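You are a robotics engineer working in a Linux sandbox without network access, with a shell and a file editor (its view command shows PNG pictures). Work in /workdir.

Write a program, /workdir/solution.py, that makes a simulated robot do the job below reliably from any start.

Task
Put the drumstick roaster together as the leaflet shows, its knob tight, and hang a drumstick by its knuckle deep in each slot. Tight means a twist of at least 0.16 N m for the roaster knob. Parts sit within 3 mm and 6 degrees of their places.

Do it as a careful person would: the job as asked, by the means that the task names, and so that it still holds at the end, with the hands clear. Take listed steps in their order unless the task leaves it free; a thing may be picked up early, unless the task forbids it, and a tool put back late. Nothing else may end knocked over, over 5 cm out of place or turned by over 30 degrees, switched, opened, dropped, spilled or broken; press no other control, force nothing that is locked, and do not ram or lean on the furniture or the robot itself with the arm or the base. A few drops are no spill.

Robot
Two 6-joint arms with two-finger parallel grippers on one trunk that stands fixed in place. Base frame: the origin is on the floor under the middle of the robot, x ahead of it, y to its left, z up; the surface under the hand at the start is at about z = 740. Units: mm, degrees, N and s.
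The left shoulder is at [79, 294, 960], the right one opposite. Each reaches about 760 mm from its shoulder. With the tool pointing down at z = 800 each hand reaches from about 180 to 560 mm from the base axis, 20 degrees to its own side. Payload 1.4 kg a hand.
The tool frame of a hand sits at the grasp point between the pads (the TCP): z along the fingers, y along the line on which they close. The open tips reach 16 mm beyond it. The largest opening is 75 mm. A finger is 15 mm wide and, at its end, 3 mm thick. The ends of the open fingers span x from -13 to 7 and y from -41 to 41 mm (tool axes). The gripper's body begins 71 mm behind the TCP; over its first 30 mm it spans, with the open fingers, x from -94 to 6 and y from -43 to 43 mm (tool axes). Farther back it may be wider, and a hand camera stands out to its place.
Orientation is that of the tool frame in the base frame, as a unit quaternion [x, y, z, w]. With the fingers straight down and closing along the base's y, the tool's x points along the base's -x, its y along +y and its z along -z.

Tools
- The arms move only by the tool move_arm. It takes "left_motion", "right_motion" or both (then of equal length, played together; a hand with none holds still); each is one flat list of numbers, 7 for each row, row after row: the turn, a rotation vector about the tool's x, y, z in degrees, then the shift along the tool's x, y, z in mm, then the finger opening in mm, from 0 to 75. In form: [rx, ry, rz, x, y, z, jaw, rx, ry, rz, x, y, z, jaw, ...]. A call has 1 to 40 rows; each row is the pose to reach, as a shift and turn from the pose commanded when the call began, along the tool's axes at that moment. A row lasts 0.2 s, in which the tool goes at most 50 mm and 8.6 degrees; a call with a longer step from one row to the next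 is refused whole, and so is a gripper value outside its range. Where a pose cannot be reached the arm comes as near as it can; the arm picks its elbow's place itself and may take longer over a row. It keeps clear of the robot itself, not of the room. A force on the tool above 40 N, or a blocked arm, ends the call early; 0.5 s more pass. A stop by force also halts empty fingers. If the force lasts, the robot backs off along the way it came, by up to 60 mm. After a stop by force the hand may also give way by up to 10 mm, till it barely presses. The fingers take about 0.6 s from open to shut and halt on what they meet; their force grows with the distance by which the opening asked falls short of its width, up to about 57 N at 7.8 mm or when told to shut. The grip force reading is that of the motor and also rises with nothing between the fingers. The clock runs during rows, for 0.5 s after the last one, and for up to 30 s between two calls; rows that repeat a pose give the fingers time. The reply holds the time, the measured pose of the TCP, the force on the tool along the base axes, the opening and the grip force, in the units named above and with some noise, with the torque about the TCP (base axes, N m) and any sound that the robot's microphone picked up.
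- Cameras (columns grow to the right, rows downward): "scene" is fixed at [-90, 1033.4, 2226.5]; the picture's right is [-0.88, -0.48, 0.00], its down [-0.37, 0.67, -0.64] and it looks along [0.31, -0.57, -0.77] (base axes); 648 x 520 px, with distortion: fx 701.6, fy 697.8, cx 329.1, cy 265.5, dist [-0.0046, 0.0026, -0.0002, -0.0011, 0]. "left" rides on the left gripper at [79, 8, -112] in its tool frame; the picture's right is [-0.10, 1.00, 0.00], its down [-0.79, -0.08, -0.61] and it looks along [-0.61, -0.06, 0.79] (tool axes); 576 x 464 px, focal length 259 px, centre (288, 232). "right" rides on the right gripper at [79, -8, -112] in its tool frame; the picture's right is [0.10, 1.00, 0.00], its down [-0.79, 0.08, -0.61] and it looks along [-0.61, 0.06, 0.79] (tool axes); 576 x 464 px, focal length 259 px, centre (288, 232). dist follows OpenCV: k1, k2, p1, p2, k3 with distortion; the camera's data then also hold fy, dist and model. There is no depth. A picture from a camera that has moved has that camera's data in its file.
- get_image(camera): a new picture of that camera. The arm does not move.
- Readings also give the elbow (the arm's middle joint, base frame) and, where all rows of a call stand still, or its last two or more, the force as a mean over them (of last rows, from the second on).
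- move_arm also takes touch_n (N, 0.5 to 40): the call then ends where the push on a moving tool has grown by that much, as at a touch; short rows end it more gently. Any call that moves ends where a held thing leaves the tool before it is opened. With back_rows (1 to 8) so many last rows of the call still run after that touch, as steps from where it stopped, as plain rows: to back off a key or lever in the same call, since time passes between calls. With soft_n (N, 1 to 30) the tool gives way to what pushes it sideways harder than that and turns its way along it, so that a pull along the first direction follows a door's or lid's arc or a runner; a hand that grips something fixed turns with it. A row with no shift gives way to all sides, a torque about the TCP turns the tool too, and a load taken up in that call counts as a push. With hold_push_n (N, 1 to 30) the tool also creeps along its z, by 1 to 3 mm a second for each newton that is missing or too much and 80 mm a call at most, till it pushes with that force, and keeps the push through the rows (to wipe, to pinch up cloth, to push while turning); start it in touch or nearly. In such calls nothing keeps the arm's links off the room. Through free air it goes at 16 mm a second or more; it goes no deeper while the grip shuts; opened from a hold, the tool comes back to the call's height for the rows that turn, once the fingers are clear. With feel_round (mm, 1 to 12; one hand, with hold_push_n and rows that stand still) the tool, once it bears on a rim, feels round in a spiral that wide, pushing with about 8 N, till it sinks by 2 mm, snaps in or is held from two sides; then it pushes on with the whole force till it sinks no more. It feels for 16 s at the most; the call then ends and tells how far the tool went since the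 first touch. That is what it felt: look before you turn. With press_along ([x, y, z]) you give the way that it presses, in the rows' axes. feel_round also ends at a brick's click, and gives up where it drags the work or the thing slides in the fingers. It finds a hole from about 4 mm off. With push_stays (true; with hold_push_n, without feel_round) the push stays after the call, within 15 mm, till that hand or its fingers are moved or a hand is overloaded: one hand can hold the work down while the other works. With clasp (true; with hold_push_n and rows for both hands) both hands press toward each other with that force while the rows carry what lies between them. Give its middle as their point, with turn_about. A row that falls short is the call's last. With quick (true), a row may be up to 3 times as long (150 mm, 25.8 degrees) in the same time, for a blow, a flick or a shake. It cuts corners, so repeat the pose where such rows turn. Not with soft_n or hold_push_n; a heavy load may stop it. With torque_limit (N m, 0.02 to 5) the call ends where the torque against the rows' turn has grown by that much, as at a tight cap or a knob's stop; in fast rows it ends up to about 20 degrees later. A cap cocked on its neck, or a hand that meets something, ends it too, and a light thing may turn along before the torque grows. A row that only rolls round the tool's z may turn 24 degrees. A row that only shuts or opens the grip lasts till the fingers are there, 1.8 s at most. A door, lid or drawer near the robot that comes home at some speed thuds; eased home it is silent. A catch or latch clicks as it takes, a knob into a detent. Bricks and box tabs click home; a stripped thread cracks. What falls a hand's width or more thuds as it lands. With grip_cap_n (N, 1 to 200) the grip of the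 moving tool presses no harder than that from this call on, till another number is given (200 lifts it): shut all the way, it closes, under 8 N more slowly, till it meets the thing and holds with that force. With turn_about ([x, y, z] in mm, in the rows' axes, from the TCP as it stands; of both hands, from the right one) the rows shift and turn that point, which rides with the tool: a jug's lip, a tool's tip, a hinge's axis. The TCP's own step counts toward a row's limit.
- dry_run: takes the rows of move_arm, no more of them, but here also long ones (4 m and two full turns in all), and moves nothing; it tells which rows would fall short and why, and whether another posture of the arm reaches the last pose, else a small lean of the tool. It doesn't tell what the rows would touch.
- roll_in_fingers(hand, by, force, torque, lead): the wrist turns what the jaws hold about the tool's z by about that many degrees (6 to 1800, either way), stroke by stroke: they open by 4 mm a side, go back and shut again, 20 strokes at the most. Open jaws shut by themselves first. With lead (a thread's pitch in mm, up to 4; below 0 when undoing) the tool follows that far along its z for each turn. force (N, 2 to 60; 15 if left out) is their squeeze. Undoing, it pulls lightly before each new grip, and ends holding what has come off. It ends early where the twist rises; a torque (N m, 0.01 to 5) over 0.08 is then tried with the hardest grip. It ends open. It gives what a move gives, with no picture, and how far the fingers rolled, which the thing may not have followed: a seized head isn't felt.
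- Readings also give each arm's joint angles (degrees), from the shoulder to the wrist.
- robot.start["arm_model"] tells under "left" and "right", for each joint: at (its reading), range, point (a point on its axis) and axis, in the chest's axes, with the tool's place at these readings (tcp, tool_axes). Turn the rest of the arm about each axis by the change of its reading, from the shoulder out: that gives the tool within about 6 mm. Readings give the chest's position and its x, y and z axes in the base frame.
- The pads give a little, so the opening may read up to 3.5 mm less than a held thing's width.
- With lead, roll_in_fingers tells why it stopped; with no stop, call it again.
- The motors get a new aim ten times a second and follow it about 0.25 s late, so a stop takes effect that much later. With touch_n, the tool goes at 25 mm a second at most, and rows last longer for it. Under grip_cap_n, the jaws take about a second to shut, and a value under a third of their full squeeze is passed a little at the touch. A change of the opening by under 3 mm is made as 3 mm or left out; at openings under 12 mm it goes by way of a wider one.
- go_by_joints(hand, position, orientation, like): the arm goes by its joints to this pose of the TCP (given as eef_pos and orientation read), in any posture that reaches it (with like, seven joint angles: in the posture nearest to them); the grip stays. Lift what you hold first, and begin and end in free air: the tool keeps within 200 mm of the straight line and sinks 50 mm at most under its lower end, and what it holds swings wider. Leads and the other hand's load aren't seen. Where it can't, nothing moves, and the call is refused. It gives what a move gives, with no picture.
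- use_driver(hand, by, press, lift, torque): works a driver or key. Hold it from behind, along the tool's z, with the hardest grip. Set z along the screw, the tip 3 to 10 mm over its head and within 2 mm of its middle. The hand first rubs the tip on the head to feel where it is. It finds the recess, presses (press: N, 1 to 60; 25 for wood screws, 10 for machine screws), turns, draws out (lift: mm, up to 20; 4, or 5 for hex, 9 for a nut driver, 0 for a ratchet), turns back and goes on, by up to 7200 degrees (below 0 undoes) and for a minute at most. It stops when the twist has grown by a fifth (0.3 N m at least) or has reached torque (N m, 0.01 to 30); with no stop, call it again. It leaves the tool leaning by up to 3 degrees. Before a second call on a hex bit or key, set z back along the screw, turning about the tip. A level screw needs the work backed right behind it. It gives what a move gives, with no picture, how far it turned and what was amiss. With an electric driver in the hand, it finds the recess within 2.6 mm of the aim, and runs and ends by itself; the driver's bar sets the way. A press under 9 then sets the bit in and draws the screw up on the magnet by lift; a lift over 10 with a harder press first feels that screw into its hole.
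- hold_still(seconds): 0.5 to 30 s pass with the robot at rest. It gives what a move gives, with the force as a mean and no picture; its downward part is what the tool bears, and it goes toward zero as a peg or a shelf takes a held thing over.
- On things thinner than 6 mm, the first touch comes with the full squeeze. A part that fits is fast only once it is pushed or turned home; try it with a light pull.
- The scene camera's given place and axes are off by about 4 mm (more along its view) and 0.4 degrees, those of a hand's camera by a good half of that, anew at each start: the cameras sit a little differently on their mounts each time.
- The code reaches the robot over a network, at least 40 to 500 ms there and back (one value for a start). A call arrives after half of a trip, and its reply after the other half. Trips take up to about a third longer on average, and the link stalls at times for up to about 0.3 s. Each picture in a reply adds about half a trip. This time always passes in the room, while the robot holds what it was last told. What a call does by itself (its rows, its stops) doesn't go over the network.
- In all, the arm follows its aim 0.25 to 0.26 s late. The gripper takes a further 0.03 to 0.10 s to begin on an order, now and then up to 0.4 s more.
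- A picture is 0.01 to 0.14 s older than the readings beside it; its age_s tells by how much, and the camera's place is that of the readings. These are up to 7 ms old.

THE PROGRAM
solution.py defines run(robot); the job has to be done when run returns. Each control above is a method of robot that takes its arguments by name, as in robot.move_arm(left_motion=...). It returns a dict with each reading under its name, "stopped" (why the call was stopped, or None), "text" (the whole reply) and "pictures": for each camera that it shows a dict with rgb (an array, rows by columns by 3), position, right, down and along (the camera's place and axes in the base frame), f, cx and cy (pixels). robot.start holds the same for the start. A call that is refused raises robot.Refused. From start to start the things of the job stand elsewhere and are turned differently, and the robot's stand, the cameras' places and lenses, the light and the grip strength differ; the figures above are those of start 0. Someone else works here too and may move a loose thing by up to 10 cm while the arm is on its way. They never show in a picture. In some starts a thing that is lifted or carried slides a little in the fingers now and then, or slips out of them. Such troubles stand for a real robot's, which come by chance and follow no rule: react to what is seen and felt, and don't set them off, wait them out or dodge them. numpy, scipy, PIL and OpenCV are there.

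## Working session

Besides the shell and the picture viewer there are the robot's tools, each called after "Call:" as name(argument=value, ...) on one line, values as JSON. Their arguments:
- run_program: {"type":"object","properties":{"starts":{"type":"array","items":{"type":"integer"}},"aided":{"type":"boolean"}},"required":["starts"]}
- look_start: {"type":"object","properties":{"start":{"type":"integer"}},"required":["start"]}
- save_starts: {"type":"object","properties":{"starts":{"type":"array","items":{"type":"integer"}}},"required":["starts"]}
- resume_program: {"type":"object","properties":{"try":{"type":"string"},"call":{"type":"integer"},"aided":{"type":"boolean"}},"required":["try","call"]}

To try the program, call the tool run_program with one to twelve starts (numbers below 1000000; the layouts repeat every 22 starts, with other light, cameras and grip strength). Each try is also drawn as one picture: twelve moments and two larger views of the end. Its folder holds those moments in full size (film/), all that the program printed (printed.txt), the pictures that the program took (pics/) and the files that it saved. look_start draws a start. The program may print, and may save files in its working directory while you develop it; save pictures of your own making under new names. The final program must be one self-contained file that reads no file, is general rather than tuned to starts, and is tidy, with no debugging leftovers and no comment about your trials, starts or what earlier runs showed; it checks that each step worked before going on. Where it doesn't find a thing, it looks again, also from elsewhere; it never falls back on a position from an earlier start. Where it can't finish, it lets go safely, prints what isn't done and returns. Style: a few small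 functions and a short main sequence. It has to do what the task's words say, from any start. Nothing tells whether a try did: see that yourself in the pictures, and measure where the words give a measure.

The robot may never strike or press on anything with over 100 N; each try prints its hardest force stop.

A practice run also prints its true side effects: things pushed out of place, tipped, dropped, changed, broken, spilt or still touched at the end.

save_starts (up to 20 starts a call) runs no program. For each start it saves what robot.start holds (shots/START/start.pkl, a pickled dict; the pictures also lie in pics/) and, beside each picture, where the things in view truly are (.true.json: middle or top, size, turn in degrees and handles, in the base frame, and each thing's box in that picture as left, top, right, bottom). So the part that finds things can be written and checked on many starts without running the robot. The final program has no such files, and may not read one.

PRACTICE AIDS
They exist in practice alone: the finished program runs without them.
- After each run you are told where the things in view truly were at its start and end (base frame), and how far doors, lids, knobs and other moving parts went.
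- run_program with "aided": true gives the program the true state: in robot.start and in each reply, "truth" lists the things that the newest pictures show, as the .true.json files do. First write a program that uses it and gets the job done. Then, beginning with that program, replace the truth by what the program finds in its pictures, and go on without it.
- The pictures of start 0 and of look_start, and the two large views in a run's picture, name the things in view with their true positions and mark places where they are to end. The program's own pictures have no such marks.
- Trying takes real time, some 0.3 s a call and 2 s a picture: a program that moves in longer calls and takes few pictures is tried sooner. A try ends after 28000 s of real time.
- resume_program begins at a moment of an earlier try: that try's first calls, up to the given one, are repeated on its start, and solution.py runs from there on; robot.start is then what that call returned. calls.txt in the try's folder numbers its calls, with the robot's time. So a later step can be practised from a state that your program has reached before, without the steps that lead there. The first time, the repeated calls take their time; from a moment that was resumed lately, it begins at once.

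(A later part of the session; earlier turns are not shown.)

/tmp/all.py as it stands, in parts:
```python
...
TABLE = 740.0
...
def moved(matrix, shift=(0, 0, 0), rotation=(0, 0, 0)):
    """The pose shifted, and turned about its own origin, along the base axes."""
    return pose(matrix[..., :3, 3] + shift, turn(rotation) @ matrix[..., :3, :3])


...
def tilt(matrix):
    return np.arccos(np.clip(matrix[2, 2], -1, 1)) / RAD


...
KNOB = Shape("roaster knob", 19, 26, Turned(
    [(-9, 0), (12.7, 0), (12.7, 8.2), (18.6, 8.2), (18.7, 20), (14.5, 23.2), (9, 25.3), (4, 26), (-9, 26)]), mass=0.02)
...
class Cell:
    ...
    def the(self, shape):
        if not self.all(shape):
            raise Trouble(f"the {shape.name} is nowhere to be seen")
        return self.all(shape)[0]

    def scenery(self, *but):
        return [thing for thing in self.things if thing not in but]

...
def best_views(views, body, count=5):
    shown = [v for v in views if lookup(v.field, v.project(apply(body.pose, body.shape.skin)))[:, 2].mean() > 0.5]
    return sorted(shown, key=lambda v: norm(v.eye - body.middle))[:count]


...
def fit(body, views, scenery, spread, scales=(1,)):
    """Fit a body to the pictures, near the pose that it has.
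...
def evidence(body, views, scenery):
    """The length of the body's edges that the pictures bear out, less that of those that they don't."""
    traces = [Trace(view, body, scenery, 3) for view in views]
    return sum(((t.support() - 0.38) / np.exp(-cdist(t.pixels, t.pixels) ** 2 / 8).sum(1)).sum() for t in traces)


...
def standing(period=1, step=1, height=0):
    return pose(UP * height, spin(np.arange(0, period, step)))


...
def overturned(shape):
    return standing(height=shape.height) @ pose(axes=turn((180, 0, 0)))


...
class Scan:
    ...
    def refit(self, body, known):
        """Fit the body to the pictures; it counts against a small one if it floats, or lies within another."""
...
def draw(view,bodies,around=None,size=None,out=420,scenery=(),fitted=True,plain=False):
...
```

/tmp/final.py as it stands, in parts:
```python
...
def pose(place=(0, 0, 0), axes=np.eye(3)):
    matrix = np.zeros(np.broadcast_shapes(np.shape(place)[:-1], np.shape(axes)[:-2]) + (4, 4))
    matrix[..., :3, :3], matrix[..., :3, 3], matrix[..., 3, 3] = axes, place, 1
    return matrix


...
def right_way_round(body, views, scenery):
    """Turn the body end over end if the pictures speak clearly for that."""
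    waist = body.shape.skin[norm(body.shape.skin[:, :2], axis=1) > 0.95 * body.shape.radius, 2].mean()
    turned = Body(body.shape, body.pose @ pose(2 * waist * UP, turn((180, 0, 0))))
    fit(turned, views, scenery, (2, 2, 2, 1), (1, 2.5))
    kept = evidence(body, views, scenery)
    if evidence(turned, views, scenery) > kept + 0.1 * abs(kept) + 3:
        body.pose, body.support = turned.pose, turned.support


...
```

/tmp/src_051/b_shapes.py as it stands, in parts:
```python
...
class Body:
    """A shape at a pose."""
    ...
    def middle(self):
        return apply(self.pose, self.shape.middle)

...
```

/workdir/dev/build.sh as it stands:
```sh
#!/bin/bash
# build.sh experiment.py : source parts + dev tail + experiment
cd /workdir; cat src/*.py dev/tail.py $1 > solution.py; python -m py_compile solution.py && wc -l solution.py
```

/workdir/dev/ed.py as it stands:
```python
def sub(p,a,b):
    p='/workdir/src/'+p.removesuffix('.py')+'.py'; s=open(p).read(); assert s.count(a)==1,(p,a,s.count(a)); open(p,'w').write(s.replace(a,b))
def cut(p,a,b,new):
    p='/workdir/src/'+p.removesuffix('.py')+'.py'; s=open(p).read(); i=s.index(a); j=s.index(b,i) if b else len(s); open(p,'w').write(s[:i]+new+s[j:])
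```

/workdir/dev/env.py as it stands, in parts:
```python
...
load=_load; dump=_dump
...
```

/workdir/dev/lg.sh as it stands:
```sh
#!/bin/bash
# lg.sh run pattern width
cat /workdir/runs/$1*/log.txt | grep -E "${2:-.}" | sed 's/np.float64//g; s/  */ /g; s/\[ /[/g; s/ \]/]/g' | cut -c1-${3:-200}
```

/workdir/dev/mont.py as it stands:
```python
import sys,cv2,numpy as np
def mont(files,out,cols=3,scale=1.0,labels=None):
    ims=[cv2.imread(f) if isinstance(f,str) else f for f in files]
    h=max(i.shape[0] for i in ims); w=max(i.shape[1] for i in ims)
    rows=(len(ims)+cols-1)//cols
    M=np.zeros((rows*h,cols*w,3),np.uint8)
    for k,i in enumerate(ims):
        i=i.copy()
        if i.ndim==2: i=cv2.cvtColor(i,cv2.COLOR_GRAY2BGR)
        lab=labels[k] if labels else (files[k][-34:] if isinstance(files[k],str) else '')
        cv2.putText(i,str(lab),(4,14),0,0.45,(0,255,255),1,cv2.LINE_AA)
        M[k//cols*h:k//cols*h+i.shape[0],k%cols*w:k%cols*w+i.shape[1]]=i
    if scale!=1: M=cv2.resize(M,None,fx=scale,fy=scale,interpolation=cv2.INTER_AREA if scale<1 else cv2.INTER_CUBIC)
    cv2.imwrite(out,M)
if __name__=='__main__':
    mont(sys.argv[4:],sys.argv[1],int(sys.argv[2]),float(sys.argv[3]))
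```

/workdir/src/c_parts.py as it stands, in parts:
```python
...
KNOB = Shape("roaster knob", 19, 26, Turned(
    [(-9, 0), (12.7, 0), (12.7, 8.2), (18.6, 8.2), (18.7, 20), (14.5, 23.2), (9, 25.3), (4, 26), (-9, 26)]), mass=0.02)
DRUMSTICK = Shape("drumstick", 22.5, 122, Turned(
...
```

Call:
run_program(starts=[118,123,130,132], aided=true)

```text
start 118: the program ran to its end; ended at 1072 s after 420 calls; force stops 0; side effects: none; picture: runs/052_start118/film.png
truly, at the start (base frame, mm): roaster pan middle [521.0, -86.0, 758.0], turned -85.0 degrees; roaster post middle [424.0, -499.0, 830.0], turned -112.0 degrees; smoke cup middle [386.0, -275.0, 756.0], turned -91.0 degrees; smoke cup lid middle [356.0, -388.0, 750.0], turned 119.0 degrees; spacer tube middle [572.0, -594.0, 775.0], turned 71.0 degrees; slotted wheel middle [550.0, -330.0, 761.0], turned -90.0 degrees; chicken drumstick middle [418.0, 304.0, 762.0], turned 159.0 degrees; chicken drumstick middle [485.0, 305.0, 762.0], turned -18.0 degrees; chicken drumstick middle [552.0, 307.0, 762.0], turned 155.0 degrees; chicken drumstick middle [619.0, 308.0, 762.0], turned -18.0 degrees; chicken drumstick middle [421.0, 162.0, 762.0], turned 160.0 degrees; chicken drumstick middle [488.0, 163.0, 762.0], turned -24.0 degrees; chicken drumstick middle [555.0, 165.0, 762.0], turned 163.0 degrees; chicken drumstick middle [622.0, 166.0, 762.0], turned -22.0 degrees; roaster knob middle [489.0, -466.0, 753.0], turned 2.0 degrees; post holder middle [570.0, -470.0, 759.0], turned -90.0 degrees
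truly, at the end (base frame, mm): roaster pan middle [521.0, -86.0, 758.0], turned -85.0 degrees; roaster post middle [520.0, -86.0, 838.0], turned -86.0 degrees; smoke cup middle [521.0, -85.0, 796.0], turned 123.0 degrees; smoke cup lid middle [520.0, -85.0, 816.0], turned 60.0 degrees; spacer tube middle [521.0, -86.0, 862.0], turned 133.0 degrees; slotted wheel middle [520.0, -86.0, 906.0], turned -86.0 degrees; chicken drumstick middle [418.0, 304.0, 762.0], turned 159.0 degrees; chicken drumstick middle [485.0, 305.0, 762.0], turned -18.0 degrees; chicken drumstick middle [552.0, 307.0, 762.0], turned 155.0 degrees; chicken drumstick middle [619.0, 308.0, 762.0], turned -18.0 degrees; chicken drumstick middle [421.0, 162.0, 762.0], turned 160.0 degrees; chicken drumstick middle [488.0, 163.0, 762.0], turned -24.0 degrees; chicken drumstick middle [555.0, 165.0, 762.0], turned 163.0 degrees; chicken drumstick middle [622.0, 166.0, 762.0], turned -22.0 degrees; roaster knob middle [520.0, -86.0, 936.0], turned -27.0 degrees; post holder middle [570.0, -470.0, 759.0], turned -90.0 degrees
trouble: the lid had to be turned over

start 123: the program ran to its end; ended at 690 s after 348 calls; force stops 0; side effects: none; picture: runs/052_start123/film.png
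truly, at the start (base frame, mm): roaster pan middle [546.0, -181.0, 758.0], turned 95.0 degrees; roaster post middle [465.0, -395.0, 830.0], turned -106.0 degrees; smoke cup middle [388.0, -429.0, 756.0], turned 2.0 degrees; smoke cup lid middle [427.0, -539.0, 750.0], turned 2.0 degrees; spacer tube middle [416.0, -628.0, 775.0], turned -100.0 degrees; slotted wheel middle [606.0, -425.0, 761.0], turned -87.0 degrees; chicken drumstick middle [451.0, 260.0, 762.0], turned 144.0 degrees; chicken drumstick middle [516.0, 244.0, 762.0], turned -33.0 degrees; chicken drumstick middle [581.0, 228.0, 762.0], turned 140.0 degrees; chicken drumstick middle [646.0, 211.0, 762.0], turned -33.0 degrees; chicken drumstick middle [416.0, 122.0, 762.0], turned 145.0 degrees; chicken drumstick middle [481.0, 106.0, 762.0], turned -39.0 degrees; chicken drumstick middle [546.0, 90.0, 762.0], turned 148.0 degrees; chicken drumstick middle [611.0, 74.0, 762.0], turned -37.0 degrees; roaster knob middle [512.0, -649.0, 753.0], turned 142.0 degrees; post holder middle [620.0, -570.0, 759.0], turned -90.0 degrees
truly, at the end (base frame, mm): roaster pan middle [546.0, -181.0, 758.0], turned 95.0 degrees; roaster post middle [546.0, -181.0, 838.0], turned -83.0 degrees; smoke cup middle [545.0, -182.0, 796.0], turned -11.0 degrees; smoke cup lid middle [547.0, -182.0, 816.0], turned 165.0 degrees; spacer tube middle [545.0, -182.0, 862.0], turned -54.0 degrees; slotted wheel middle [546.0, -181.0, 906.0], turned -88.0 degrees; chicken drumstick middle [451.0, 260.0, 762.0], turned 144.0 degrees; chicken drumstick middle [516.0, 244.0, 762.0], turned -33.0 degrees; chicken drumstick middle [581.0, 228.0, 762.0], turned 140.0 degrees; chicken drumstick middle [646.0, 211.0, 762.0],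 turned -33.0 degrees; chicken drumstick middle [546.0, 90.0, 762.0], turned 148.0 degrees; chicken drumstick middle [611.0, 74.0, 762.0], turned -37.0 degrees; roaster knob middle [546.0, -181.0, 936.0], turned -153.0 degrees; wheel rest middle [606.0, -425.0, 746.0], turned -87.0 degrees; post holder middle [620.0, -570.0, 759.0], turned -90.0 degrees

start 130: the program ran to its end; ended at 1375 s after 639 calls; force stops 0; side effects: none; picture: runs/052_start130/film.png
truly, at the start (base frame, mm): roaster pan middle [533.0, -41.0, 758.0], turned 85.0 degrees; roaster post middle [425.0, -309.0, 830.0], turned -121.0 degrees; smoke cup middle [327.0, -26.0, 756.0], turned 71.0 degrees; smoke cup lid middle [467.0, -550.0, 750.0], turned 13.0 degrees; spacer tube middle [351.0, -377.0, 775.0], turned -129.0 degrees; slotted wheel middle [550.0, -280.0, 761.0], turned -90.0 degrees; chicken drumstick middle [421.0, 383.0, 762.0], turned 150.0 degrees; chicken drumstick middle [487.0, 374.0, 762.0], turned -27.0 degrees; chicken drumstick middle [553.0, 365.0, 762.0], turned 146.0 degrees; chicken drumstick middle [620.0, 356.0, 762.0], turned -27.0 degrees; chicken drumstick middle [401.0, 243.0, 762.0], turned 151.0 degrees; chicken drumstick middle [468.0, 233.0, 762.0], turned -33.0 degrees; chicken drumstick middle [534.0, 224.0, 762.0], turned 154.0 degrees; chicken drumstick middle [600.0, 215.0, 762.0], turned -31.0 degrees; roaster knob middle [384.0, -448.0, 753.0], turned -180.0 degrees; sheet pan middle [510.0, 299.0, 746.0], turned -98.0 degrees
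truly, at the end (base frame, mm): roaster pan middle [533.0, -41.0, 758.0], turned 85.0 degrees; roaster post middle [534.0, -41.0, 838.0], turned -96.0 degrees; smoke cup middle [534.0, -41.0, 796.0], turned 19.0 degrees; smoke cup lid middle [534.0, -40.0, 816.0], turned 170.0 degrees; spacer tube middle [533.0, -42.0, 862.0], turned -43.0 degrees; slotted wheel middle [534.0, -41.0, 906.0], turned -97.0 degrees; chicken drumstick middle [421.0, 383.0, 762.0], turned 150.0 degrees; chicken drumstick middle [487.0, 374.0, 762.0], turned -27.0 degrees; chicken drumstick middle [553.0, 365.0, 762.0], turned 146.0 degrees; chicken drumstick middle [620.0, 356.0, 762.0], turned -27.0 degrees; chicken drumstick middle [401.0, 243.0, 762.0], turned 151.0 degrees; chicken drumstick middle [468.0, 233.0, 762.0], turned -33.0 degrees; chicken drumstick middle [534.0, 224.0, 762.0], turned 154.0 degrees; chicken drumstick middle [600.0, 215.0, 762.0], turned -31.0 degrees; roaster knob middle [534.0, -41.0, 936.0], turned 137.0 degrees; sheet pan middle [510.0, 299.0, 746.0], turned -98.0 degrees
trouble: the right arm was stopped: stopped in row 6 (right hand): the held thing left the tool; the commanded pose is now the measured one
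trouble: the slotted wheel isn't home
trouble: the roaster knob had to be put down, to be gripped anew
trouble: the roaster knob had to be put down, to be gripped anew
trouble: there is no clear way for the left arm

start 132: the program ran to its end; ended at 1699 s after 754 calls; force stops 0; side effects: none; picture: runs/052_start132/film.png
truly, at the start (base frame, mm): roaster pan middle [536.0, 16.0, 758.0], turned -94.0 degrees; roaster post middle [503.0, -395.0, 830.0], turned 95.0 degrees; smoke cup middle [365.0, 111.0, 756.0], turned 54.0 degrees; smoke cup lid middle [415.0, -439.0, 750.0], turned 142.0 degrees; spacer tube middle [362.0, -116.0, 775.0], turned -149.0 degrees; slotted wheel middle [550.0, -230.0, 761.0], turned -90.0 degrees; chicken drumstick middle [443.0, 401.0, 762.0], turned 163.0 degrees; chicken drumstick middle [509.0, 407.0, 762.0], turned -14.0 degrees; chicken drumstick middle [576.0, 413.0, 762.0], turned 159.0 degrees; chicken drumstick middle [643.0, 418.0, 762.0], turned -14.0 degrees; chicken drumstick middle [455.0, 259.0, 762.0], turned 164.0 degrees; chicken drumstick middle [522.0, 265.0, 762.0], turned -20.0 degrees; chicken drumstick middle [589.0, 271.0, 762.0], turned 167.0 degrees; chicken drumstick middle [655.0, 277.0, 762.0], turned -18.0 degrees; roaster knob middle [421.0, -210.0, 753.0], turned -64.0 degrees; sheet pan middle [549.0, 339.0, 746.0], turned -85.0 degrees
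truly, at the end (base frame, mm): roaster pan middle [536.0, 16.0, 758.0], turned -94.0 degrees; roaster post middle [536.0, 16.0, 838.0], turned 88.0 degrees; smoke cup middle [535.0, 16.0, 796.0], turned -23.0 degrees; smoke cup lid middle [535.0, 16.0, 816.0], turned -147.0 degrees; slotted wheel middle [535.0, 16.0, 906.0], turned -92.0 degrees; chicken drumstick middle [443.0, 401.0, 762.0], turned 163.0 degrees; chicken drumstick middle [509.0, 407.0, 762.0], turned -14.0 degrees; chicken drumstick middle [576.0, 413.0, 762.0], turned 159.0 degrees; chicken drumstick middle [643.0, 418.0, 762.0], turned -14.0 degrees; chicken drumstick middle [455.0, 259.0, 762.0], turned 164.0 degrees; chicken drumstick middle [522.0, 265.0, 762.0], turned -20.0 degrees; chicken drumstick middle [589.0, 271.0, 762.0], turned 167.0 degrees; chicken drumstick middle [655.0, 277.0, 762.0], turned -18.0 degrees; roaster knob middle [531.0, -41.0, 914.0], turned 121.0 degrees; post holder middle [554.0, -384.0, 759.0], turned -94.0 degrees; wheel rest middle [550.0, -230.0, 746.0], turned -90.0 degrees
trouble: the roaster knob had to be put down, to be gripped anew
trouble: the roaster knob had to be put down, to be gripped anew
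trouble: the roaster knob isn't where it should be
trouble: the fingers didn't close well on the roaster knob
trouble: the fingers didn't close well on the roaster knob
trouble: the fingers didn't close well on the roaster knob
trouble: the fingers didn't close well on the roaster knob
trouble: no grip will do for the roaster knob
trouble: no grip will do for the roaster knob
trouble: the roaster knob isn't where it should be
```

```bash
cd /workdir/dev; for s in 118 123 130 132; do echo == $s; ./lg.sh 052_start$s "FLIP|PLAN (smoke cup lid|roaster knob)|TROUBLE|put down" 130 | sed 's/tool z.* at / at /'; done; ./lg.sh 052_start132 "knob|gripped" 150 | sed -n '/PLAN/,$p' | grep -v "NOW\|AGAIN" | sed -n '8,62p'
```

```text
== 118
[36 78s 114c] PLAN smoke cup lid right 3.81  at [333.22 -397.29 751.29] None
[53 162s 124c] put down [4.42 3.55 -5.35 -0.38 0.09 0.38]
[56 168s 124c] FLIPPED smoke cup lid 111.62
[56 168s 157c] PLAN roaster knob right 6.45  at [464.12 -480.18 753.41] None
[75 242s 159c] put down [0.44 -2.18 7.2 -0.09 -0.43 -0.49]
[78 249s 159c] FLIPPED roaster knob 112.4
[186 523s 214c] PLAN smoke cup lid right 3.54  at [334.9 -619.1 751.49] None
[204 579s 216c] put down [-0.66 10.34 -10.38 0.95 0.7 0.99]
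[207 585s 216c] TROUBLE the lid had to be turned over [('fit_part', 1714), ('turn_over', 1654)]
[245 671s 239c] PLAN smoke cup lid right 2.95  at [435.46 -569.29 750.76] None
[344 903s 249c] PLAN roaster knob right 2.51  at [304.5 -451.41 755.36] None
== 123
[36 62s 93c] PLAN smoke cup lid right 4.81  at [426.13 -544.58 750.36] None
[54 131s 95c] put down [-2.59 1.74 -4.74 0.53 0.55 -0.29]
[57 135s 95c] FLIPPED smoke cup lid 111.12
[57 135s 184c] PLAN roaster knob right 12.99  at [509.33 -655.69 753.71] [[0. 0. 1.]
[71 187s 184c] FLIP failed the roaster knob can't be brought to its place as it is held [('run', 2336), ('flip', 2327), ('fetch', 
[76 200s 185c] put down [0.4 -0.02 3.34 0.22 -0.01 -0.02]
[185 404s 210c] PLAN smoke cup lid right 2.93  at [539.38 -568.9 750.07] None
[279 560s 218c] PLAN roaster knob right 3.08  at [430.57 -48.84 752.92] None
== 130
[36 65s 104c] PLAN smoke cup lid right 4.21  at [474.12 -537.88 750.27] None
[53 134s 106c] put down [-1.82 -0.7 -5.33 -0.33 -0.03 0.21]
[56 139s 106c] FLIPPED smoke cup lid 111.53
[56 139s 143c] PLAN roaster knob right 5.08  at [388.34 -437.44 755.05] None
[74 209s 144c] put down [0.96 14.69 -13.01 0.61 0.35 2.23]
[77 214s 144c] FLIPPED roaster knob 111.43
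[159 372s 166c] TROUBLE the right arm was stopped: stopped in row 6 (right hand): the held thing left the tool; the commanded pose
[233 525s 186c] PLAN smoke cup lid right 2.88  at [371.55 93.67 752.33] None
[329 690s 194c] TROUBLE the slotted wheel isn't home [('fit_part', 1741)]
[400 841s 250c] PLAN roaster knob right 10.63  at [443.4 -556.19 750.24] [[0. 0. 1.]
[416 901s 251c] put down [1.49 0.89 2.18 0.09 -0.44 0.16]
[419 906s 251c] TROUBLE the roaster knob had to be put down, to be gripped anew [('fit_part', 1718), ('fetch', 1617)]
[457 975s 299c] PLAN roaster knob right 10.27  at [436.35 -384.35 750.4] [[0. 0. 1.]
[473 1033s 299c] put down [2.25 1.26 1.68 0.39 -0.09 -0.16]
[476 1038s 299c] TROUBLE the roaster knob had to be put down, to be gripped anew [('fit_part', 1718), ('fetch', 1617)]
[514 1107s 311c] PLAN roaster knob left 3.66  at [355.16 -152.92 752.59] None
[529 1149s 321c] TROUBLE there is no clear way for the left arm [('fit_part', 1725), ('go', 1028), ('route', 1021)]
[533 1169s 325c] put down [-2.25 -0.21 1.63 0.17 0.02 -0.04]
[573 1241s 341c] PLAN roaster knob right 2.49  at [336.8 15.47 756.] None
== 132
[36 65s 104c] PLAN smoke cup lid right 4.02  at [421.04 -433.83 750.39] None
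[53 129s 105c] put down [-0.72 2.32 -3.45 -0.04 0.35 1.]
[56 134s 106c] FLIPPED smoke cup lid 111.22
[56 134s 146c] PLAN roaster knob right 5.56  at [422.99 -205.14 754.66] None
[72 198s 147c] put down [0.8 -1.54 2.11 -0.37 -0.09 -0.]
[75 202s 147c] FLIPPED roaster knob 111.69
[179 402s 172c] PLAN smoke cup lid right 3.19  at [477.34 -364.33 749.2] None
[279 572s 221c] PLAN roaster knob right 9.92  at [379.13 -466.02 750.51] [[0. 0. 1.]
[295 634s 222c] put down [1.16 0.24 1.8 0.16 0.01 0.2]
[298 639s 222c] TROUBLE the roaster knob had to be put down, to be gripped anew [('fit_part', 1718), ('fetch', 1617)]
[336 711s 275c] PLAN roaster knob right 9.66  at [358.44 -118.99 751.28] [[0. 0. 1.]
[352 768s 276c] put down [-1.2 0.78 2.2 0.32 0.11 0.27]
[355 773s 276c] TROUBLE the roaster knob had to be put down, to be gripped anew [('fit_part', 1718), ('fetch', 1617)]
[393 839s 289c] PLAN roaster knob left 3.94  at [368.25 -149.13 751.9] None
[428 920s 296c] TROUBLE the roaster knob isn't where it should be [('fit_part', 1739), ('check', 1144)]
[466 990s 419c] PLAN roaster knob right 9.29  at [580.38 -370.93 760.71] [[-0.58 0.81 0.]
[479 1043s 420c] TROUBLE the fingers didn't close well on the roaster knob [('fit_part', 1718), ('fetch', 1610), ('take_hold', 158
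[517 1112s 492c] PLAN roaster knob right 8.64  at [577.65 -368.77 761.16] [[0.99 -0.16 0.]
[532 1170s 493c] TROUBLE the fingers didn't close well on the roaster knob [('fit_part', 1718), ('fetch', 1610), ('take_hold', 158
[570 1236s 572c] PLAN roaster knob right 9.66  at [576. -369.74 758.6] [[0.91 -0.42 0.]
[584 1289s 573c] TROUBLE the fingers didn't close well on the roaster knob [('fit_part', 1718), ('fetch', 1610), ('take_hold', 158
[622 1354s 602c] PLAN roaster knob right 5.5  at [565.46 -372.72 758.33] None
[635 1407s 603c] TROUBLE the fingers didn't close well on the roaster knob [('fit_part', 1718), ('fetch', 1610), ('take_hold', 158
[673 1475s 739c] TROUBLE no grip will do for the roaster knob [('fit_part', 1718), ('fetch', 1609), ('plan', 1492)]
[711 1568s 814c] TROUBLE no grip will do for the roaster knob [('fit_part', 1718), ('fetch', 1609), ('plan', 1492)]
[749 1660s 962c] PLAN roaster knob right 19.42  at [568.61 -374.23 756.1] [[0. 0. -1.]
[754 1699s 963c] TROUBLE the roaster knob isn't where it should be [('fit_part', 1718), ('fetch', 1610), ('take_hold', 1582), ('lo
[69 185s 146c] true: knob [422.0, -211.0, 793.0] err [0.53 -0.58 2.58] tilt 0/1.6 yaw -64/-0
[71 194s 147c] locate roaster knob 0.49 [1.43 -1.81 0.46 0.15 0.64 -1.39]
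[71 194s 147c] true: knob [377.0, -465.0, 838.0] err [3.77 0.99 5.15] tilt 113/111.2 yaw 148/122
[75 202s 147c] FLIPPED roaster knob 111.69
[124 304s 166c] gripped 15.7 56.8 [2. -0.03 1.03 0.13 -0.08 0.08]
[157 364s 170c] gripped 54.4 56.9 [0.58 -0.67 0.87 -0.03 0.07 -0.06]
[191 424s 172c] gripped 32.8 57.4 [-0.12 0.92 0.02 0.03 -0.4 0.09]
[224 479s 175c] gripped 29.5 57.0 [0.5 1.2 0.46 0.05 -0.25 -0.1]
[258 538s 177c] gripped 31.9 57.2 [-0.42 0.17 -0.61 0. 0.09 -0.19]
[279 572s 221c] PLAN roaster knob right 9.92 tool z [0. -0. -1.] at [379.13 -466.02 750.51] [[0. 0. 1.]
[282 609s 222c] locate roaster knob 0.54 [0.61 0.22 -0.42 0.15 -0.83 0.]
[282 609s 222c] true: knob [373.0, -470.0, 753.0] err [6.55 4.17 -2.92] tilt 180/0.9 yaw 167/-0
[284 614s 222c] locate roaster knob 0.61 [-0.31 -0.04 -0.05 0. -0.11 -0.]
[284 614s 222c] true: knob [373.0, -470.0, 753.0] err [6.22 4.12 -2.96] tilt 180/1.0 yaw 167/-0
[290 624s 222c] gripped 36.4 57.2 [1.35 -0.57 0. 0.05 -0.07 0.1]
[292 626s 222c] locate roaster knob 0.68 [0.52 -0.38 -0.87 0.19 -0.3 0.]
[292 626s 222c] true: knob [373.0, -470.0, 791.0] err [6.68 3.72 -3.28] tilt 180/1.2 yaw 167/-0
[294 630s 222c] locate roaster knob 0.64 [0.12 0.11 -0.29 0.23 0.12 -0.]
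[294 630s 222c] true: knob [355.0, -125.0, 801.0] err [1.09 5.63 -4.08] tilt 178/0.7 yaw -134/59
[298 639s 222c] TROUBLE the roaster knob had to be put down, to be gripped anew [('fit_part', 1718), ('fetch', 1617)]
[336 711s 233c] on post roaster knob 0.32 [-1.41 -12.29 44.93] [(0.6325262771739867)]
[336 711s 275c] PLAN roaster knob right 9.66 tool z [-0. 0.01 -1.] at [358.44 -118.99 751.28] [[0. 0. 1.]
[339 747s 275c] locate roaster knob 0.6 [-0.39 -0.56 -0.23 0.03 -0.1 -0.]
[339 747s 275c] true: knob [358.0, -123.0, 753.0] err [0.03 3.45 -1.95] tilt 180/0.4 yaw -133/59
[341 750s 276c] locate roaster knob 0.63 [0.22 1.47 -0.55 0.04 -0.02 -0.]
[341 750s 276c] true: knob [358.0, -123.0, 753.0] err [0.25 4.91 -2.51] tilt 180/0.4 yaw -133/59
[347 761s 276c] gripped 36.5 57.0 [1.45 0.93 0.31 0.14 -0.03 -0.13]
[349 763s 276c] locate roaster knob 0.59 [0.2 -0.27 -0.73 -0.02 -0.48 -0.]
[349 763s 276c] true: knob [358.0, -123.0, 792.0] err [0.3 5.2 -3.44] tilt 180/0.3 yaw -133/59
[351 765s 276c] locate roaster knob 0.56 [0.09 0.48 -0.13 0.77 -0.61 -0.]
[351 765s 276c] true: knob [367.0, -154.0, 800.0] err [1.67 5.24 -3.85] tilt 179/0.6 yaw -140/52
[355 773s 276c] TROUBLE the roaster knob had to be put down, to be gripped anew [('fit_part', 1718), ('fetch', 1617)]
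[393 839s 288c] on post roaster knob 0.27 [4.23 -2.26 33.58] [(0.6887974147549658)]
[393 839s 289c] PLAN roaster knob left 3.94 tool z [0.23 -0.56 -0.8] at [368.25 -149.13 751.9] None
[396 859s 289c] locate roaster knob 0.45 [-1.56 3.86 -0.1 -0.86 -0.24 -0.]
[396 859s 289c] true: knob [368.0, -153.0, 753.0] err [-1.36 7.93 -1.21] tilt 180/0.3 yaw -133/52
[398 862s 289c] locate roaster knob 0.51 [-1.01 -1.01 0.08 -0.25 -0.04 0.]
[398 862s 289c] true: knob [368.0, -153.0, 753.0] err [-2.38 6.98 -1.12] tilt 180/0.6 yaw -133/52
[405 875s 290c] gripped 36.9 56.4 [-0.44 0.36 -0.51 -0.26 0.06 -0.01]
[407 878s 290c] locate roaster knob 0.44 [1.11 -4.15 -1.1 -2.2 -0.05 -0.]
[407 878s 290c] true: knob [365.0, -152.0, 788.0] err [-0.68 3.29 -1.75] tilt 179/2.5 yaw -133/52
[410 891s 295c] locate roaster knob 0.53 [-0.06 0.05 -0.12 -0.09 0.16 0.]
[410 891s 295c] true: knob [501.0, 35.0, 963.0] err [0.72 6.72 -3.99] tilt 176/0.7 yaw -82/103
[412 891s 295c] both [(' knob', 0.43), ('wheel', 0.76)] [-1.43 -1.47 0.23 0.09 -0.37 -0.] [0.41 -1.45 -0.68 -0.03 0.1 -0.03] view [0.67 -2.34 -1.13]
[412 891s 295c] true: knob [501.0, 35.0, 963.0] err [-0.79 5.25 -3.75] tilt 176/0.4 yaw -82/103 | wheel [535.0, 16.0, 906.0] err [-1.57 5.66 -0.23] ti
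[417 900s 295c] both [(' knob', 0.42), ('wheel', 0.76)] [0.7 0.59 0.52 0.13 0.1 0.] [-0.08 -0.46 0.18 0. -0. 0.] view [0.55 -1.64 -0.52]
[417 900s 295c] true: knob [536.0, 17.0, 963.0] err [-0.41 5.6 -4.34] tilt 177/0.1 yaw -81/104 | wheel [535.0, 16.0, 906.0] err [-1.64 5.2 -0.05] tilt
[428 920s 296c] both [(' knob', 0.23), ('wheel', 0.72)] [-0.79 -1.52 1.06 -0.28 -0.3 0.04] [0.38 0.2 -0.18 0.03 0.02 0.01] view [0.99 -2.12 -1.75]
[428 920s 296c] true: knob [531.0, -41.0, 914.0] err [1.63 60.8 22.31] tilt 0/0.4 yaw 121/104 | wheel [535.0, 16.0, 906.0] err [-1.26 5.4 -0.23] tilt 
[428 920s 296c] TROUBLE the roaster knob isn't where it should be [('fit_part', 1739), ('check', 1144)]
[466 990s 372c] on post roaster knob 0.29 [-1.11 -2.93 35.37] [(0.554544182146641)]
[466 990s 419c] PLAN roaster knob right 9.29 tool z [0.24 -0. -0.97] at [580.38 -370.93 760.71] [[-0.58 0.81 0.]
[469 1025s 419c] locate roaster knob 0.39 [-0.2 0.59 -0.09 0. -0.42 0.06]
[469 1025s 419c] true: knob [531.0, -41.0, 914.0] err [49.18 -329.35 -153.48] tilt 0/89.2 yaw 121/-2
[471 1029s 420c] locate roaster knob 0.43 [-0.3 0.17 1.54 -0.06 -6.56 0.05]
```

```bash
cd /workdir/dev; for s in 118 130; do ./lg.sh 052_start$s "true: knob" 140 | awk 'NR>4' | awk 'NR%3==1' | cut -d' ' -f1,5-16| head -8; done; ls ../runs/052_start132/snap/*locate.jpg | awk -F/ '{print $NF}' | awk '$1>"0280" && $1<"0300"' | tr '\n' ' '; ls ../runs/052_*/cp_* | tr '\n' ' ' | sed 's/..\/runs\///g'
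cat > t79.py <<'EOF'
from env import *
rows=[]
for f in ('052_start132/snap/0284_locate','052_start132/snap/0292_locate','051_start123/snap/0259_locate','051_start123/snap/0267_locate'):
    views,bodies,sc=load(f'/workdir/runs/{f}.pkl')
    rows+= [draw(v,bodies,None,36,300,sc,plain=True) for v in views]
top=np.hstack(rows[:3]+[np.zeros_like(rows[0])]*2); mid=np.hstack(rows[3:]+[np.zeros_like(rows[0])]*2)
cell,_,_=load(sorted(glob.glob('/workdir/runs/052_start132/cp_1*.pkl'))[0]); k=cell.the(KNOB)
low=np.hstack([draw(v,[k],None,36,300,plain=True,fitted=False) for v in best_views(cell.scan.views,k)])
cv2.imwrite('/workdir/viz/a.png',np.vstack([top,mid,low]))
EOF
python t79.py
```

```text
0282_locate.jpg 0284_locate.jpg 0292_locate.jpg 0294_locate.jpg 052_start118/cp_116.pkl 052_start118/cp_245.pkl 052_start123/cp_117.pkl 052_start130/cp_115.pkl 052_start130/cp_200.pkl 052_start130/cp_367.pkl 052_start130/cp_457.pkl 052_start130/cp_514.pkl 052_start130/cp_573.pkl 052_start132/cp_113.pkl 052_start132/cp_336.pkl 052_start132/cp_393.pkl 052_start132/cp_466.pkl 052_start132/cp_517.pkl 052_start132/cp_570.pkl 052_start132/cp_622.pkl 052_start132/cp_673.pkl 052_start132/cp_711.pkl 052_start132/cp_749.pkl 
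```

View /workdir/viz/a.png

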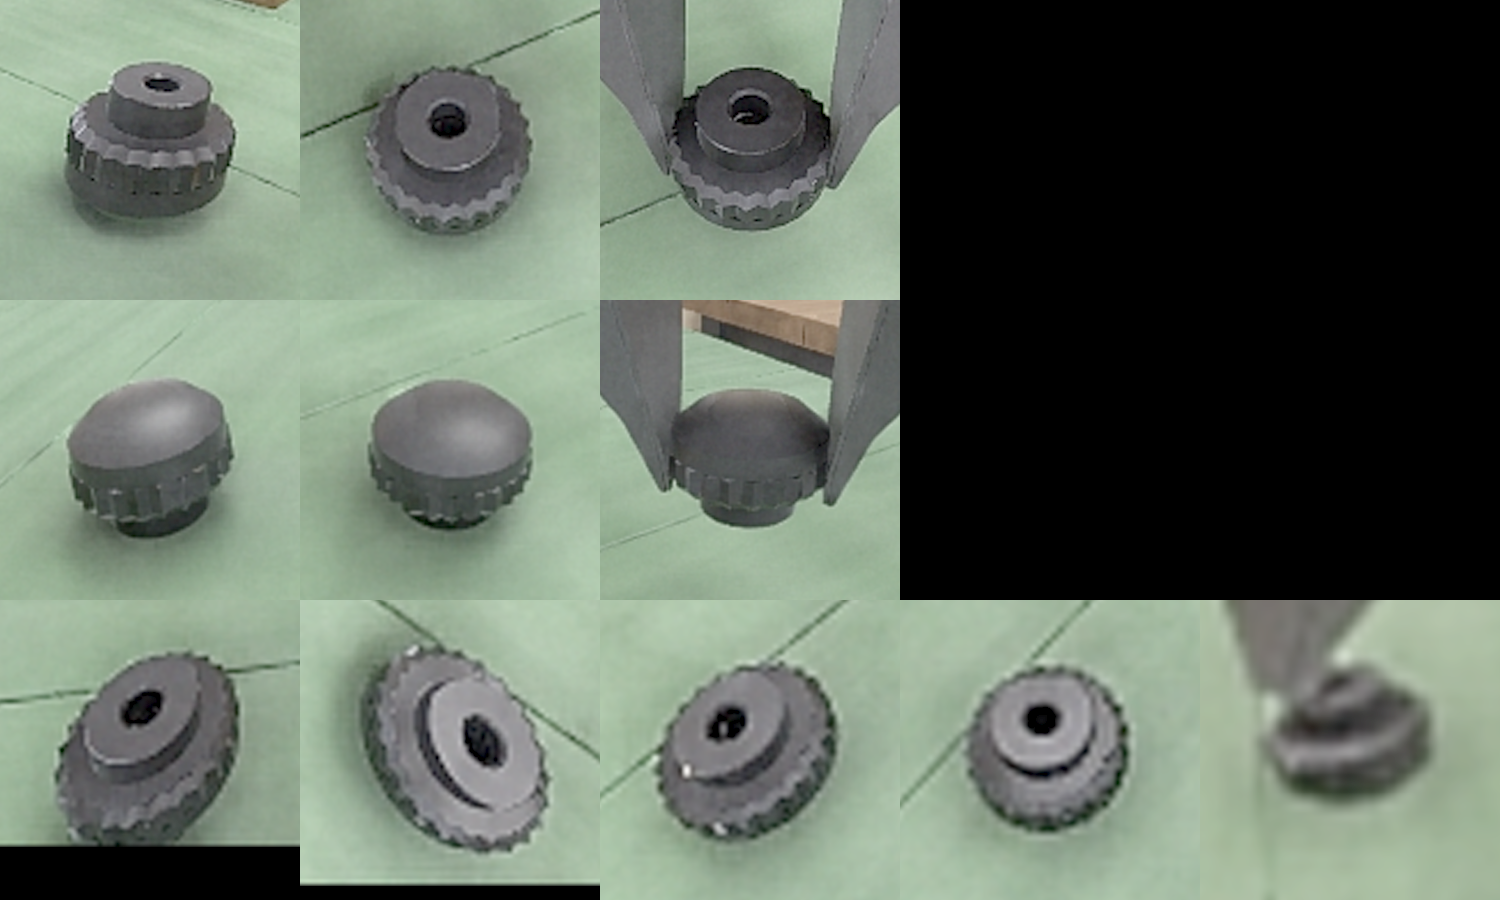

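```bash
cd /workdir/dev; cat > t80.py <<'EOF'
from env import *
R='/workdir/runs/'
cases=[('051_start123/cp_309',180),('051_start123/cp_347',180),('052_start132/cp_113',180),('052_start132/cp_336',180),('052_start132/cp_393',180),('052_start130/cp_115',None),('052_start130/cp_367',None),('052_start130/cp_457',None),('052_start130/cp_514',None),('052_start130/cp_573',None),('052_start118/cp_116',None),('052_start123/cp_117',0)]
cases+=[(sorted(glob.glob(r+'cp_*.pkl'),key=lambda f:int(f.split('_')[-1][:-4]))[0][len(R):-4],0) for r in sorted(glob.glob(R+'04[27]_*/'))]
ims=[]
for f,true in cases:
    cell,_,_=load(R+f+'.pkl'); k=cell.the(KNOB); sc=cell.scenery(k); views=best_views(cell.scan.views,k); out=[]
    for rest in (standing()[0],overturned(KNOB)[0]):
        b=fit(Body(KNOB,moved(rest,(*k.middle[:2],TABLE))),views,sc,(4,2.5,0.4,7),(1,1.8)); out+=[b.support,evidence(b,views,sc),b.middle[2]-753]
    k2=cell.scan.refit(Body(KNOB,moved(standing()[0],(*k.middle[:2],TABLE))),sc)
    print(f,true,'was',round(tilt(k.pose)),np.round(out,2),'refit->',round(tilt(k2.pose)),flush=True)
    if true is None: ims.append(draw(views[0],[k],None,36,200,plain=True,fitted=False))
cv2.imwrite('/workdir/viz/a.png',np.hstack(ims))
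EOF
SRC=/workdir/src python t80.py > /tmp/o1.txt; python - <<'EOF'
from ed import *
sub('c_parts','''    [(-9, 0), (12.7, 0), (12.7, 8.2), (18.6, 8.2), (18.7, 20), (14.5, 23.2), (9, 25.3), (4, 26), (-9, 26)]), mass=0.02)''','''    [(-9, 18), (4.2, 18), (4.2, 0), (12.7, 0), (12.7, 8.2), (18.6, 8.2), (18.7, 20), (14.5, 23.2), (9, 25.3), (4, 26),
     (-9, 26)]), mass=0.02)''')
EOF
python t80.py > /tmp/o2.txt; paste -d'\n' /tmp/o1.txt /tmp/o2.txt | sed 's/  */ /g'; sed -n '/^class Turned/,/^class /p' ../src/b_shapes.py
```

```text
051_start123/cp_309 180 was 179 [ 0.64 22.4 -2.2 0.64 28.84 -0.13] refit-> 179
051_start123/cp_309 180 was 179 [ 0.64 22.4 -2.2 0.66 31.64 -0.06] refit-> 179
051_start123/cp_347 180 was 179 [ 0.63 25.14 -1.45 0.59 31.51 -0.81] refit-> 177
051_start123/cp_347 180 was 179 [ 0.62 24.55 -1.46 0.61 35.19 -0.75] refit-> 177
052_start132/cp_113 180 was 0 [ 0.74 38.66 -2.51 0.62 34.28 -0.35] refit-> 0
052_start132/cp_113 180 was 0 [ 0.74 39.13 -2.57 0.65 43.44 -0.51] refit-> 0
052_start132/cp_336 180 was 0 [ 0.64 29.2 -1.74 0.6 31.85 0.61] refit-> 0
052_start132/cp_336 180 was 0 [ 0.65 29.18 -1.79 0.62 38.33 0.98] refit-> 178
052_start132/cp_393 180 was 1 [ 0.7 32.89 -1.28 0.63 34.69 0.84] refit-> 0
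052_start132/cp_393 180 was 1 [ 0.7 32.74 -1.31 0.65 41.33 0.93] refit-> 179
052_start130/cp_115 None was 0 [ 0.7 30.95 -2.35 0.62 30.45 -1.04] refit-> 0
052_start130/cp_115 None was 0 [ 0.7 30.74 -2.26 0.64 36.76 -0.9 ] refit-> 178
052_start130/cp_367 None was 0 [ 0.69 32.66 -2.1 0.62 30.67 -0.46] refit-> 0
052_start130/cp_367 None was 0 [ 0.69 32.7 -2.16 0.63 33.35 -0.22] refit-> 0
052_start130/cp_457 None was 0 [ 0.68 36.79 -2.03 0.58 37.65 -1.13] refit-> 0
052_start130/cp_457 None was 0 [ 0.69 38.29 -2.56 0.61 45.92 -0.84] refit-> 178
052_start130/cp_514 None was 0 [ 0.74 35.71 -0.58 0.61 34.66 1.9 ] refit-> 0
052_start130/cp_514 None was 0 [ 0.74 35.72 -0.6 0.64 41.39 1.85] refit-> 0
052_start130/cp_573 None was 0 [ 0.76 31.65 2.95 0.58 19.24 4.9 ] refit-> 0
052_start130/cp_573 None was 0 [ 0.76 31.65 2.95 0.53 17.4 4.95] refit-> 0
052_start118/cp_116 None was 0 [ 0.71 28.3 1.93 0.52 14.86 2.16] refit-> 0
052_start118/cp_116 None was 0 [ 0.71 28.28 1.92 0.48 14.38 3.27] refit-> 0
052_start123/cp_117 0 was 0 [ 0.76 47.2 -0.12 0.53 23.98 1.93] refit-> 0
052_start123/cp_117 0 was 0 [ 0.76 47.19 -0.13 0.47 18.35 1.93] refit-> 0
042_start113/cp_38 0 was 0 [ 0.7 33.51 2.68 0.51 10.42 4.4 ] refit-> 0
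042_start113/cp_38 0 was 0 [ 0.7 33.59 2.68 0.47 9.4 4.62] refit-> 0
042_start83/cp_38 0 was 0 [ 0.75 27.06 1.3 0.52 15.99 0.67] refit-> 0
042_start83/cp_38 0 was 0 [ 0.74 27.25 1.41 0.48 13.14 1.23] refit-> 0
042_start84/cp_38 0 was 0 [ 0.66 30.91 1.11 0.45 12.08 2.74] refit-> 0
042_start84/cp_38 0 was 0 [ 0.66 30.91 1.1 0.39 5.89 2.66] refit-> 0
042_start85/cp_38 0 was 0 [ 0.73 19. 1.54 0.51 9.61 2.08] refit-> 0
042_start85/cp_38 0 was 0 [ 0.73 18.92 1.53 0.48 8.32 2.23] refit-> 0
042_start86/cp_38 0 was 1 [ 0.73 27.17 2.12 0.54 13.32 1.35] refit-> 0
042_start86/cp_38 0 was 1 [ 0.74 27.18 2.13 0.5 10.85 1.68] refit-> 0
042_start92/cp_38 0 was 0 [ 0.73 44.81 0.41 0.56 27.52 2.4 ] refit-> 0
042_start92/cp_38 0 was 0 [ 0.73 44.72 0.4 0.51 22.72 2.34] refit-> 0
047_start106/cp_38 0 was 0 [ 0.71 37.49 0.25 0.47 14.99 2.04] refit-> 0
047_start106/cp_38 0 was 0 [ 0.71 37.82 0.31 0.41 6.58 1.82] refit-> 0
047_start109/cp_38 0 was 0 [ 0.67 35. -0.9 0.5 14.65 0.99] refit-> 0
047_start109/cp_38 0 was 0 [ 0.68 34.91 -0.92 0.44 10.4 0.99] refit-> 0
047_start110/cp_38 0 was 1 [ 0.78 48.49 2.12 0.53 23.75 4.04] refit-> 0
047_start110/cp_38 0 was 1 [ 0.78 48.51 2.13 0.47 19.48 4.07] refit-> 0
047_start114/cp_38 0 was 0 [ 0.76 47.35 0.31 0.52 22.63 2.09] refit-> 0
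047_start114/cp_38 0 was 0 [ 0.76 47.62 0.36 0.47 17.49 2.03] refit-> 0
047_start115/cp_38 0 was 0 [ 0.63 13.56 1.47 0.44 0.01 3.79] refit-> 0
047_start115/cp_38 0 was 0 [ 0.63 13.56 1.51 0.38 -4.13 3.46] refit-> 0
047_start116/cp_38 0 was 1 [ 0.79 48.03 1.8 0.58 29.12 3.56] refit-> 0
047_start116/cp_38 0 was 1 [ 0.8 48.02 1.78 0.52 24.97 3.59] refit-> 0
class Turned(Outline):
    """A solid of revolution about z; its outline is given as (radius, z)."""

    def solid_distance(self, points):
        return self.distance(np.c_[np.hypot(points[:, 0], points[:, 1]), points[:, 2]])

    def edges(self, eye, spacing):
        """Rows of point and direction: the rims, and the outline as seen from the eye."""
        for (radius, z), sharp, *sides in zip(self.corners, self.sharp, np.roll(self.sides, 1, 0), self.sides):
            out = level(np.linspace(0, 360, max(10, int(6.3 * radius / spacing)), endpoint=False))
            before, after = (side[1] * (out @ eye - radius) - side[0] * (eye[2] - z) for side in sides)
            out = out[(sharp | (before * after < 0)) & (radius > 0)]
            yield np.hstack([radius * out + z * UP, out[:, [1, 0, 2]] * (-1, 1, 0)])
        for start, side in zip(self.corners, self.sides):
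            if abs(side[1]) < 1.5 or min(start[0], start[0] + side[0]) <= 0:
                continue
            cosine = (start[0] + (eye[2] - start[1]) * side[0] / side[1]) / max(norm(eye[:2]), 1e-6)
            for sign in (-1, 1) if abs(cosine) < 1 else ():
                out = level(heading(eye) + sign * np.arccos(cosine) / RAD)
                yield line_samples(*(r * out + z * UP for r, z in (start, start + side)), spacing)


class Prism(Outline):
```

View /workdir/viz/a.png

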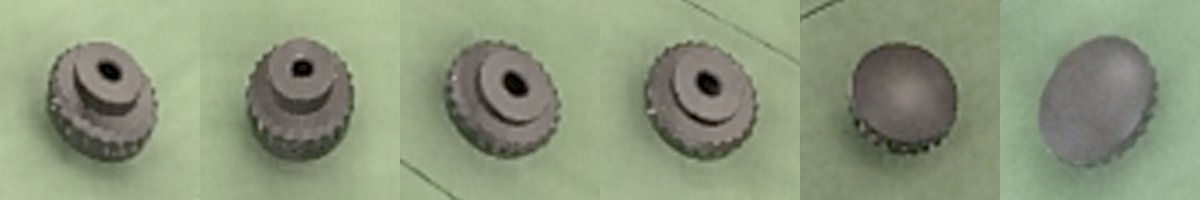

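```bash
cd /workdir/dev; python - <<'EOF'
from ed import *
sub('i_find','''    if evidence(turned, views, scenery) > kept + 0.1 * abs(kept) + 3:
''','''    margin = 0.1 * abs(kept) + 3
    if body.shape is KNOB and abs(body.pose[2, 2]) > 0.9:    # its dome's outline also fits it when it is upside down
        margin = -0.2 * abs(kept) * body.pose[2, 2]
    if evidence(turned, views, scenery) > kept + margin:
''')
EOF
python t80.py | awk '{print $1,$2,$NF}' | tr '\n' ';'; sed -i 's/180-112/180-118/' x9.py; python final.py /tmp/final.py | head -5; ./build.sh dev/x9.py; rm -rf ../runs/042_* ../runs/048_start10{01,08,15,22,36}/pics
```

```text
051_start123/cp_309 180 179;051_start123/cp_347 180 177;052_start132/cp_113 180 179;052_start132/cp_336 180 178;052_start132/cp_393 180 179;052_start130/cp_115 None 178;052_start130/cp_367 None 178;052_start130/cp_457 None 178;052_start130/cp_514 None 179;052_start130/cp_573 None 0;052_start118/cp_116 None 0;052_start123/cp_117 0 0;042_start113/cp_38 0 0;042_start83/cp_38 0 0;042_start84/cp_38 0 0;042_start85/cp_38 0 0;042_start86/cp_38 0 0;042_start92/cp_38 0 0;047_start106/cp_38 0 0;047_start109/cp_38 0 0;047_start110/cp_38 0 0;047_start114/cp_38 0 0;047_start115/cp_38 0 0;047_start116/cp_38 0 0;undefined []
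unused names ['run']
unused attrs set()
unused in edges {'eye'}
unused in edges {'eye'}
2348 solution.py
```

```bash
cd /workdir; ls; ls runs | tail -5; df -h . | tail -1; cat dev/x9.py; wc -l solution.py
```

```text
__pycache__
dev
pics
runs
shots
solution.py
src
start0
viz
051_start127
052_start118
052_start123
052_start130
052_start132
/dev/vda        252G   19G   63G  24% /
def flip(cell,shape):
    b=cell.the(shape); poses=stopovers(cell,b,count=20)
    poses=np.array([pose((*apply(p,shape.middle)[:2],TABLE+shape.radius+10),aim(180-118,h))@pose(-shape.middle) for p in poses for h in range(0,360,45)])
    poses=poses[[tilt(p)>100 for p in poses]] if tilt(poses[0])>100 else poses@pose(shape.middle,turn((180,0,0)))@pose(-shape.middle)
    poses=poses[::5]; drops=(0,10,20,30)
    there=np.min([best_grips(cell,b,p,55,drops)[0] for p in poses],axis=0)
    put_down(cell,fetch(cell,b,there),poses,drops); log('FLIPPED',shape.name,tilt(b.pose))
def checkpoint(cell,tag,_c=checkpoint):
    if tag in('start of work',): _c(cell,tag)
_to_do=to_do
def to_do(cell): return [s for s in _to_do(cell) if s[0].startswith('fit')]
def run(robot, _run=run):
    global _R
    _R=_Rec(robot); cell=Cell(_R); get_bearings(cell)
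    for shape in (LID,KNOB):
        try: flip(cell,shape)
        except Exception as e:
            log('FLIP failed',e, [(f.name, f.lineno) for f in _tb.extract_tb(e.__traceback__)]); [let_go(cell,a) for a in cell.arms]
    for _ in range(10):
        try:
            work(cell); break
        except Exception as trouble:
            log('TROUBLE', trouble, [(f.name, f.lineno) for f in _tb.extract_tb(trouble.__traceback__)][2:]); print('trouble:',trouble)
    log('END')
2348 solution.py
```

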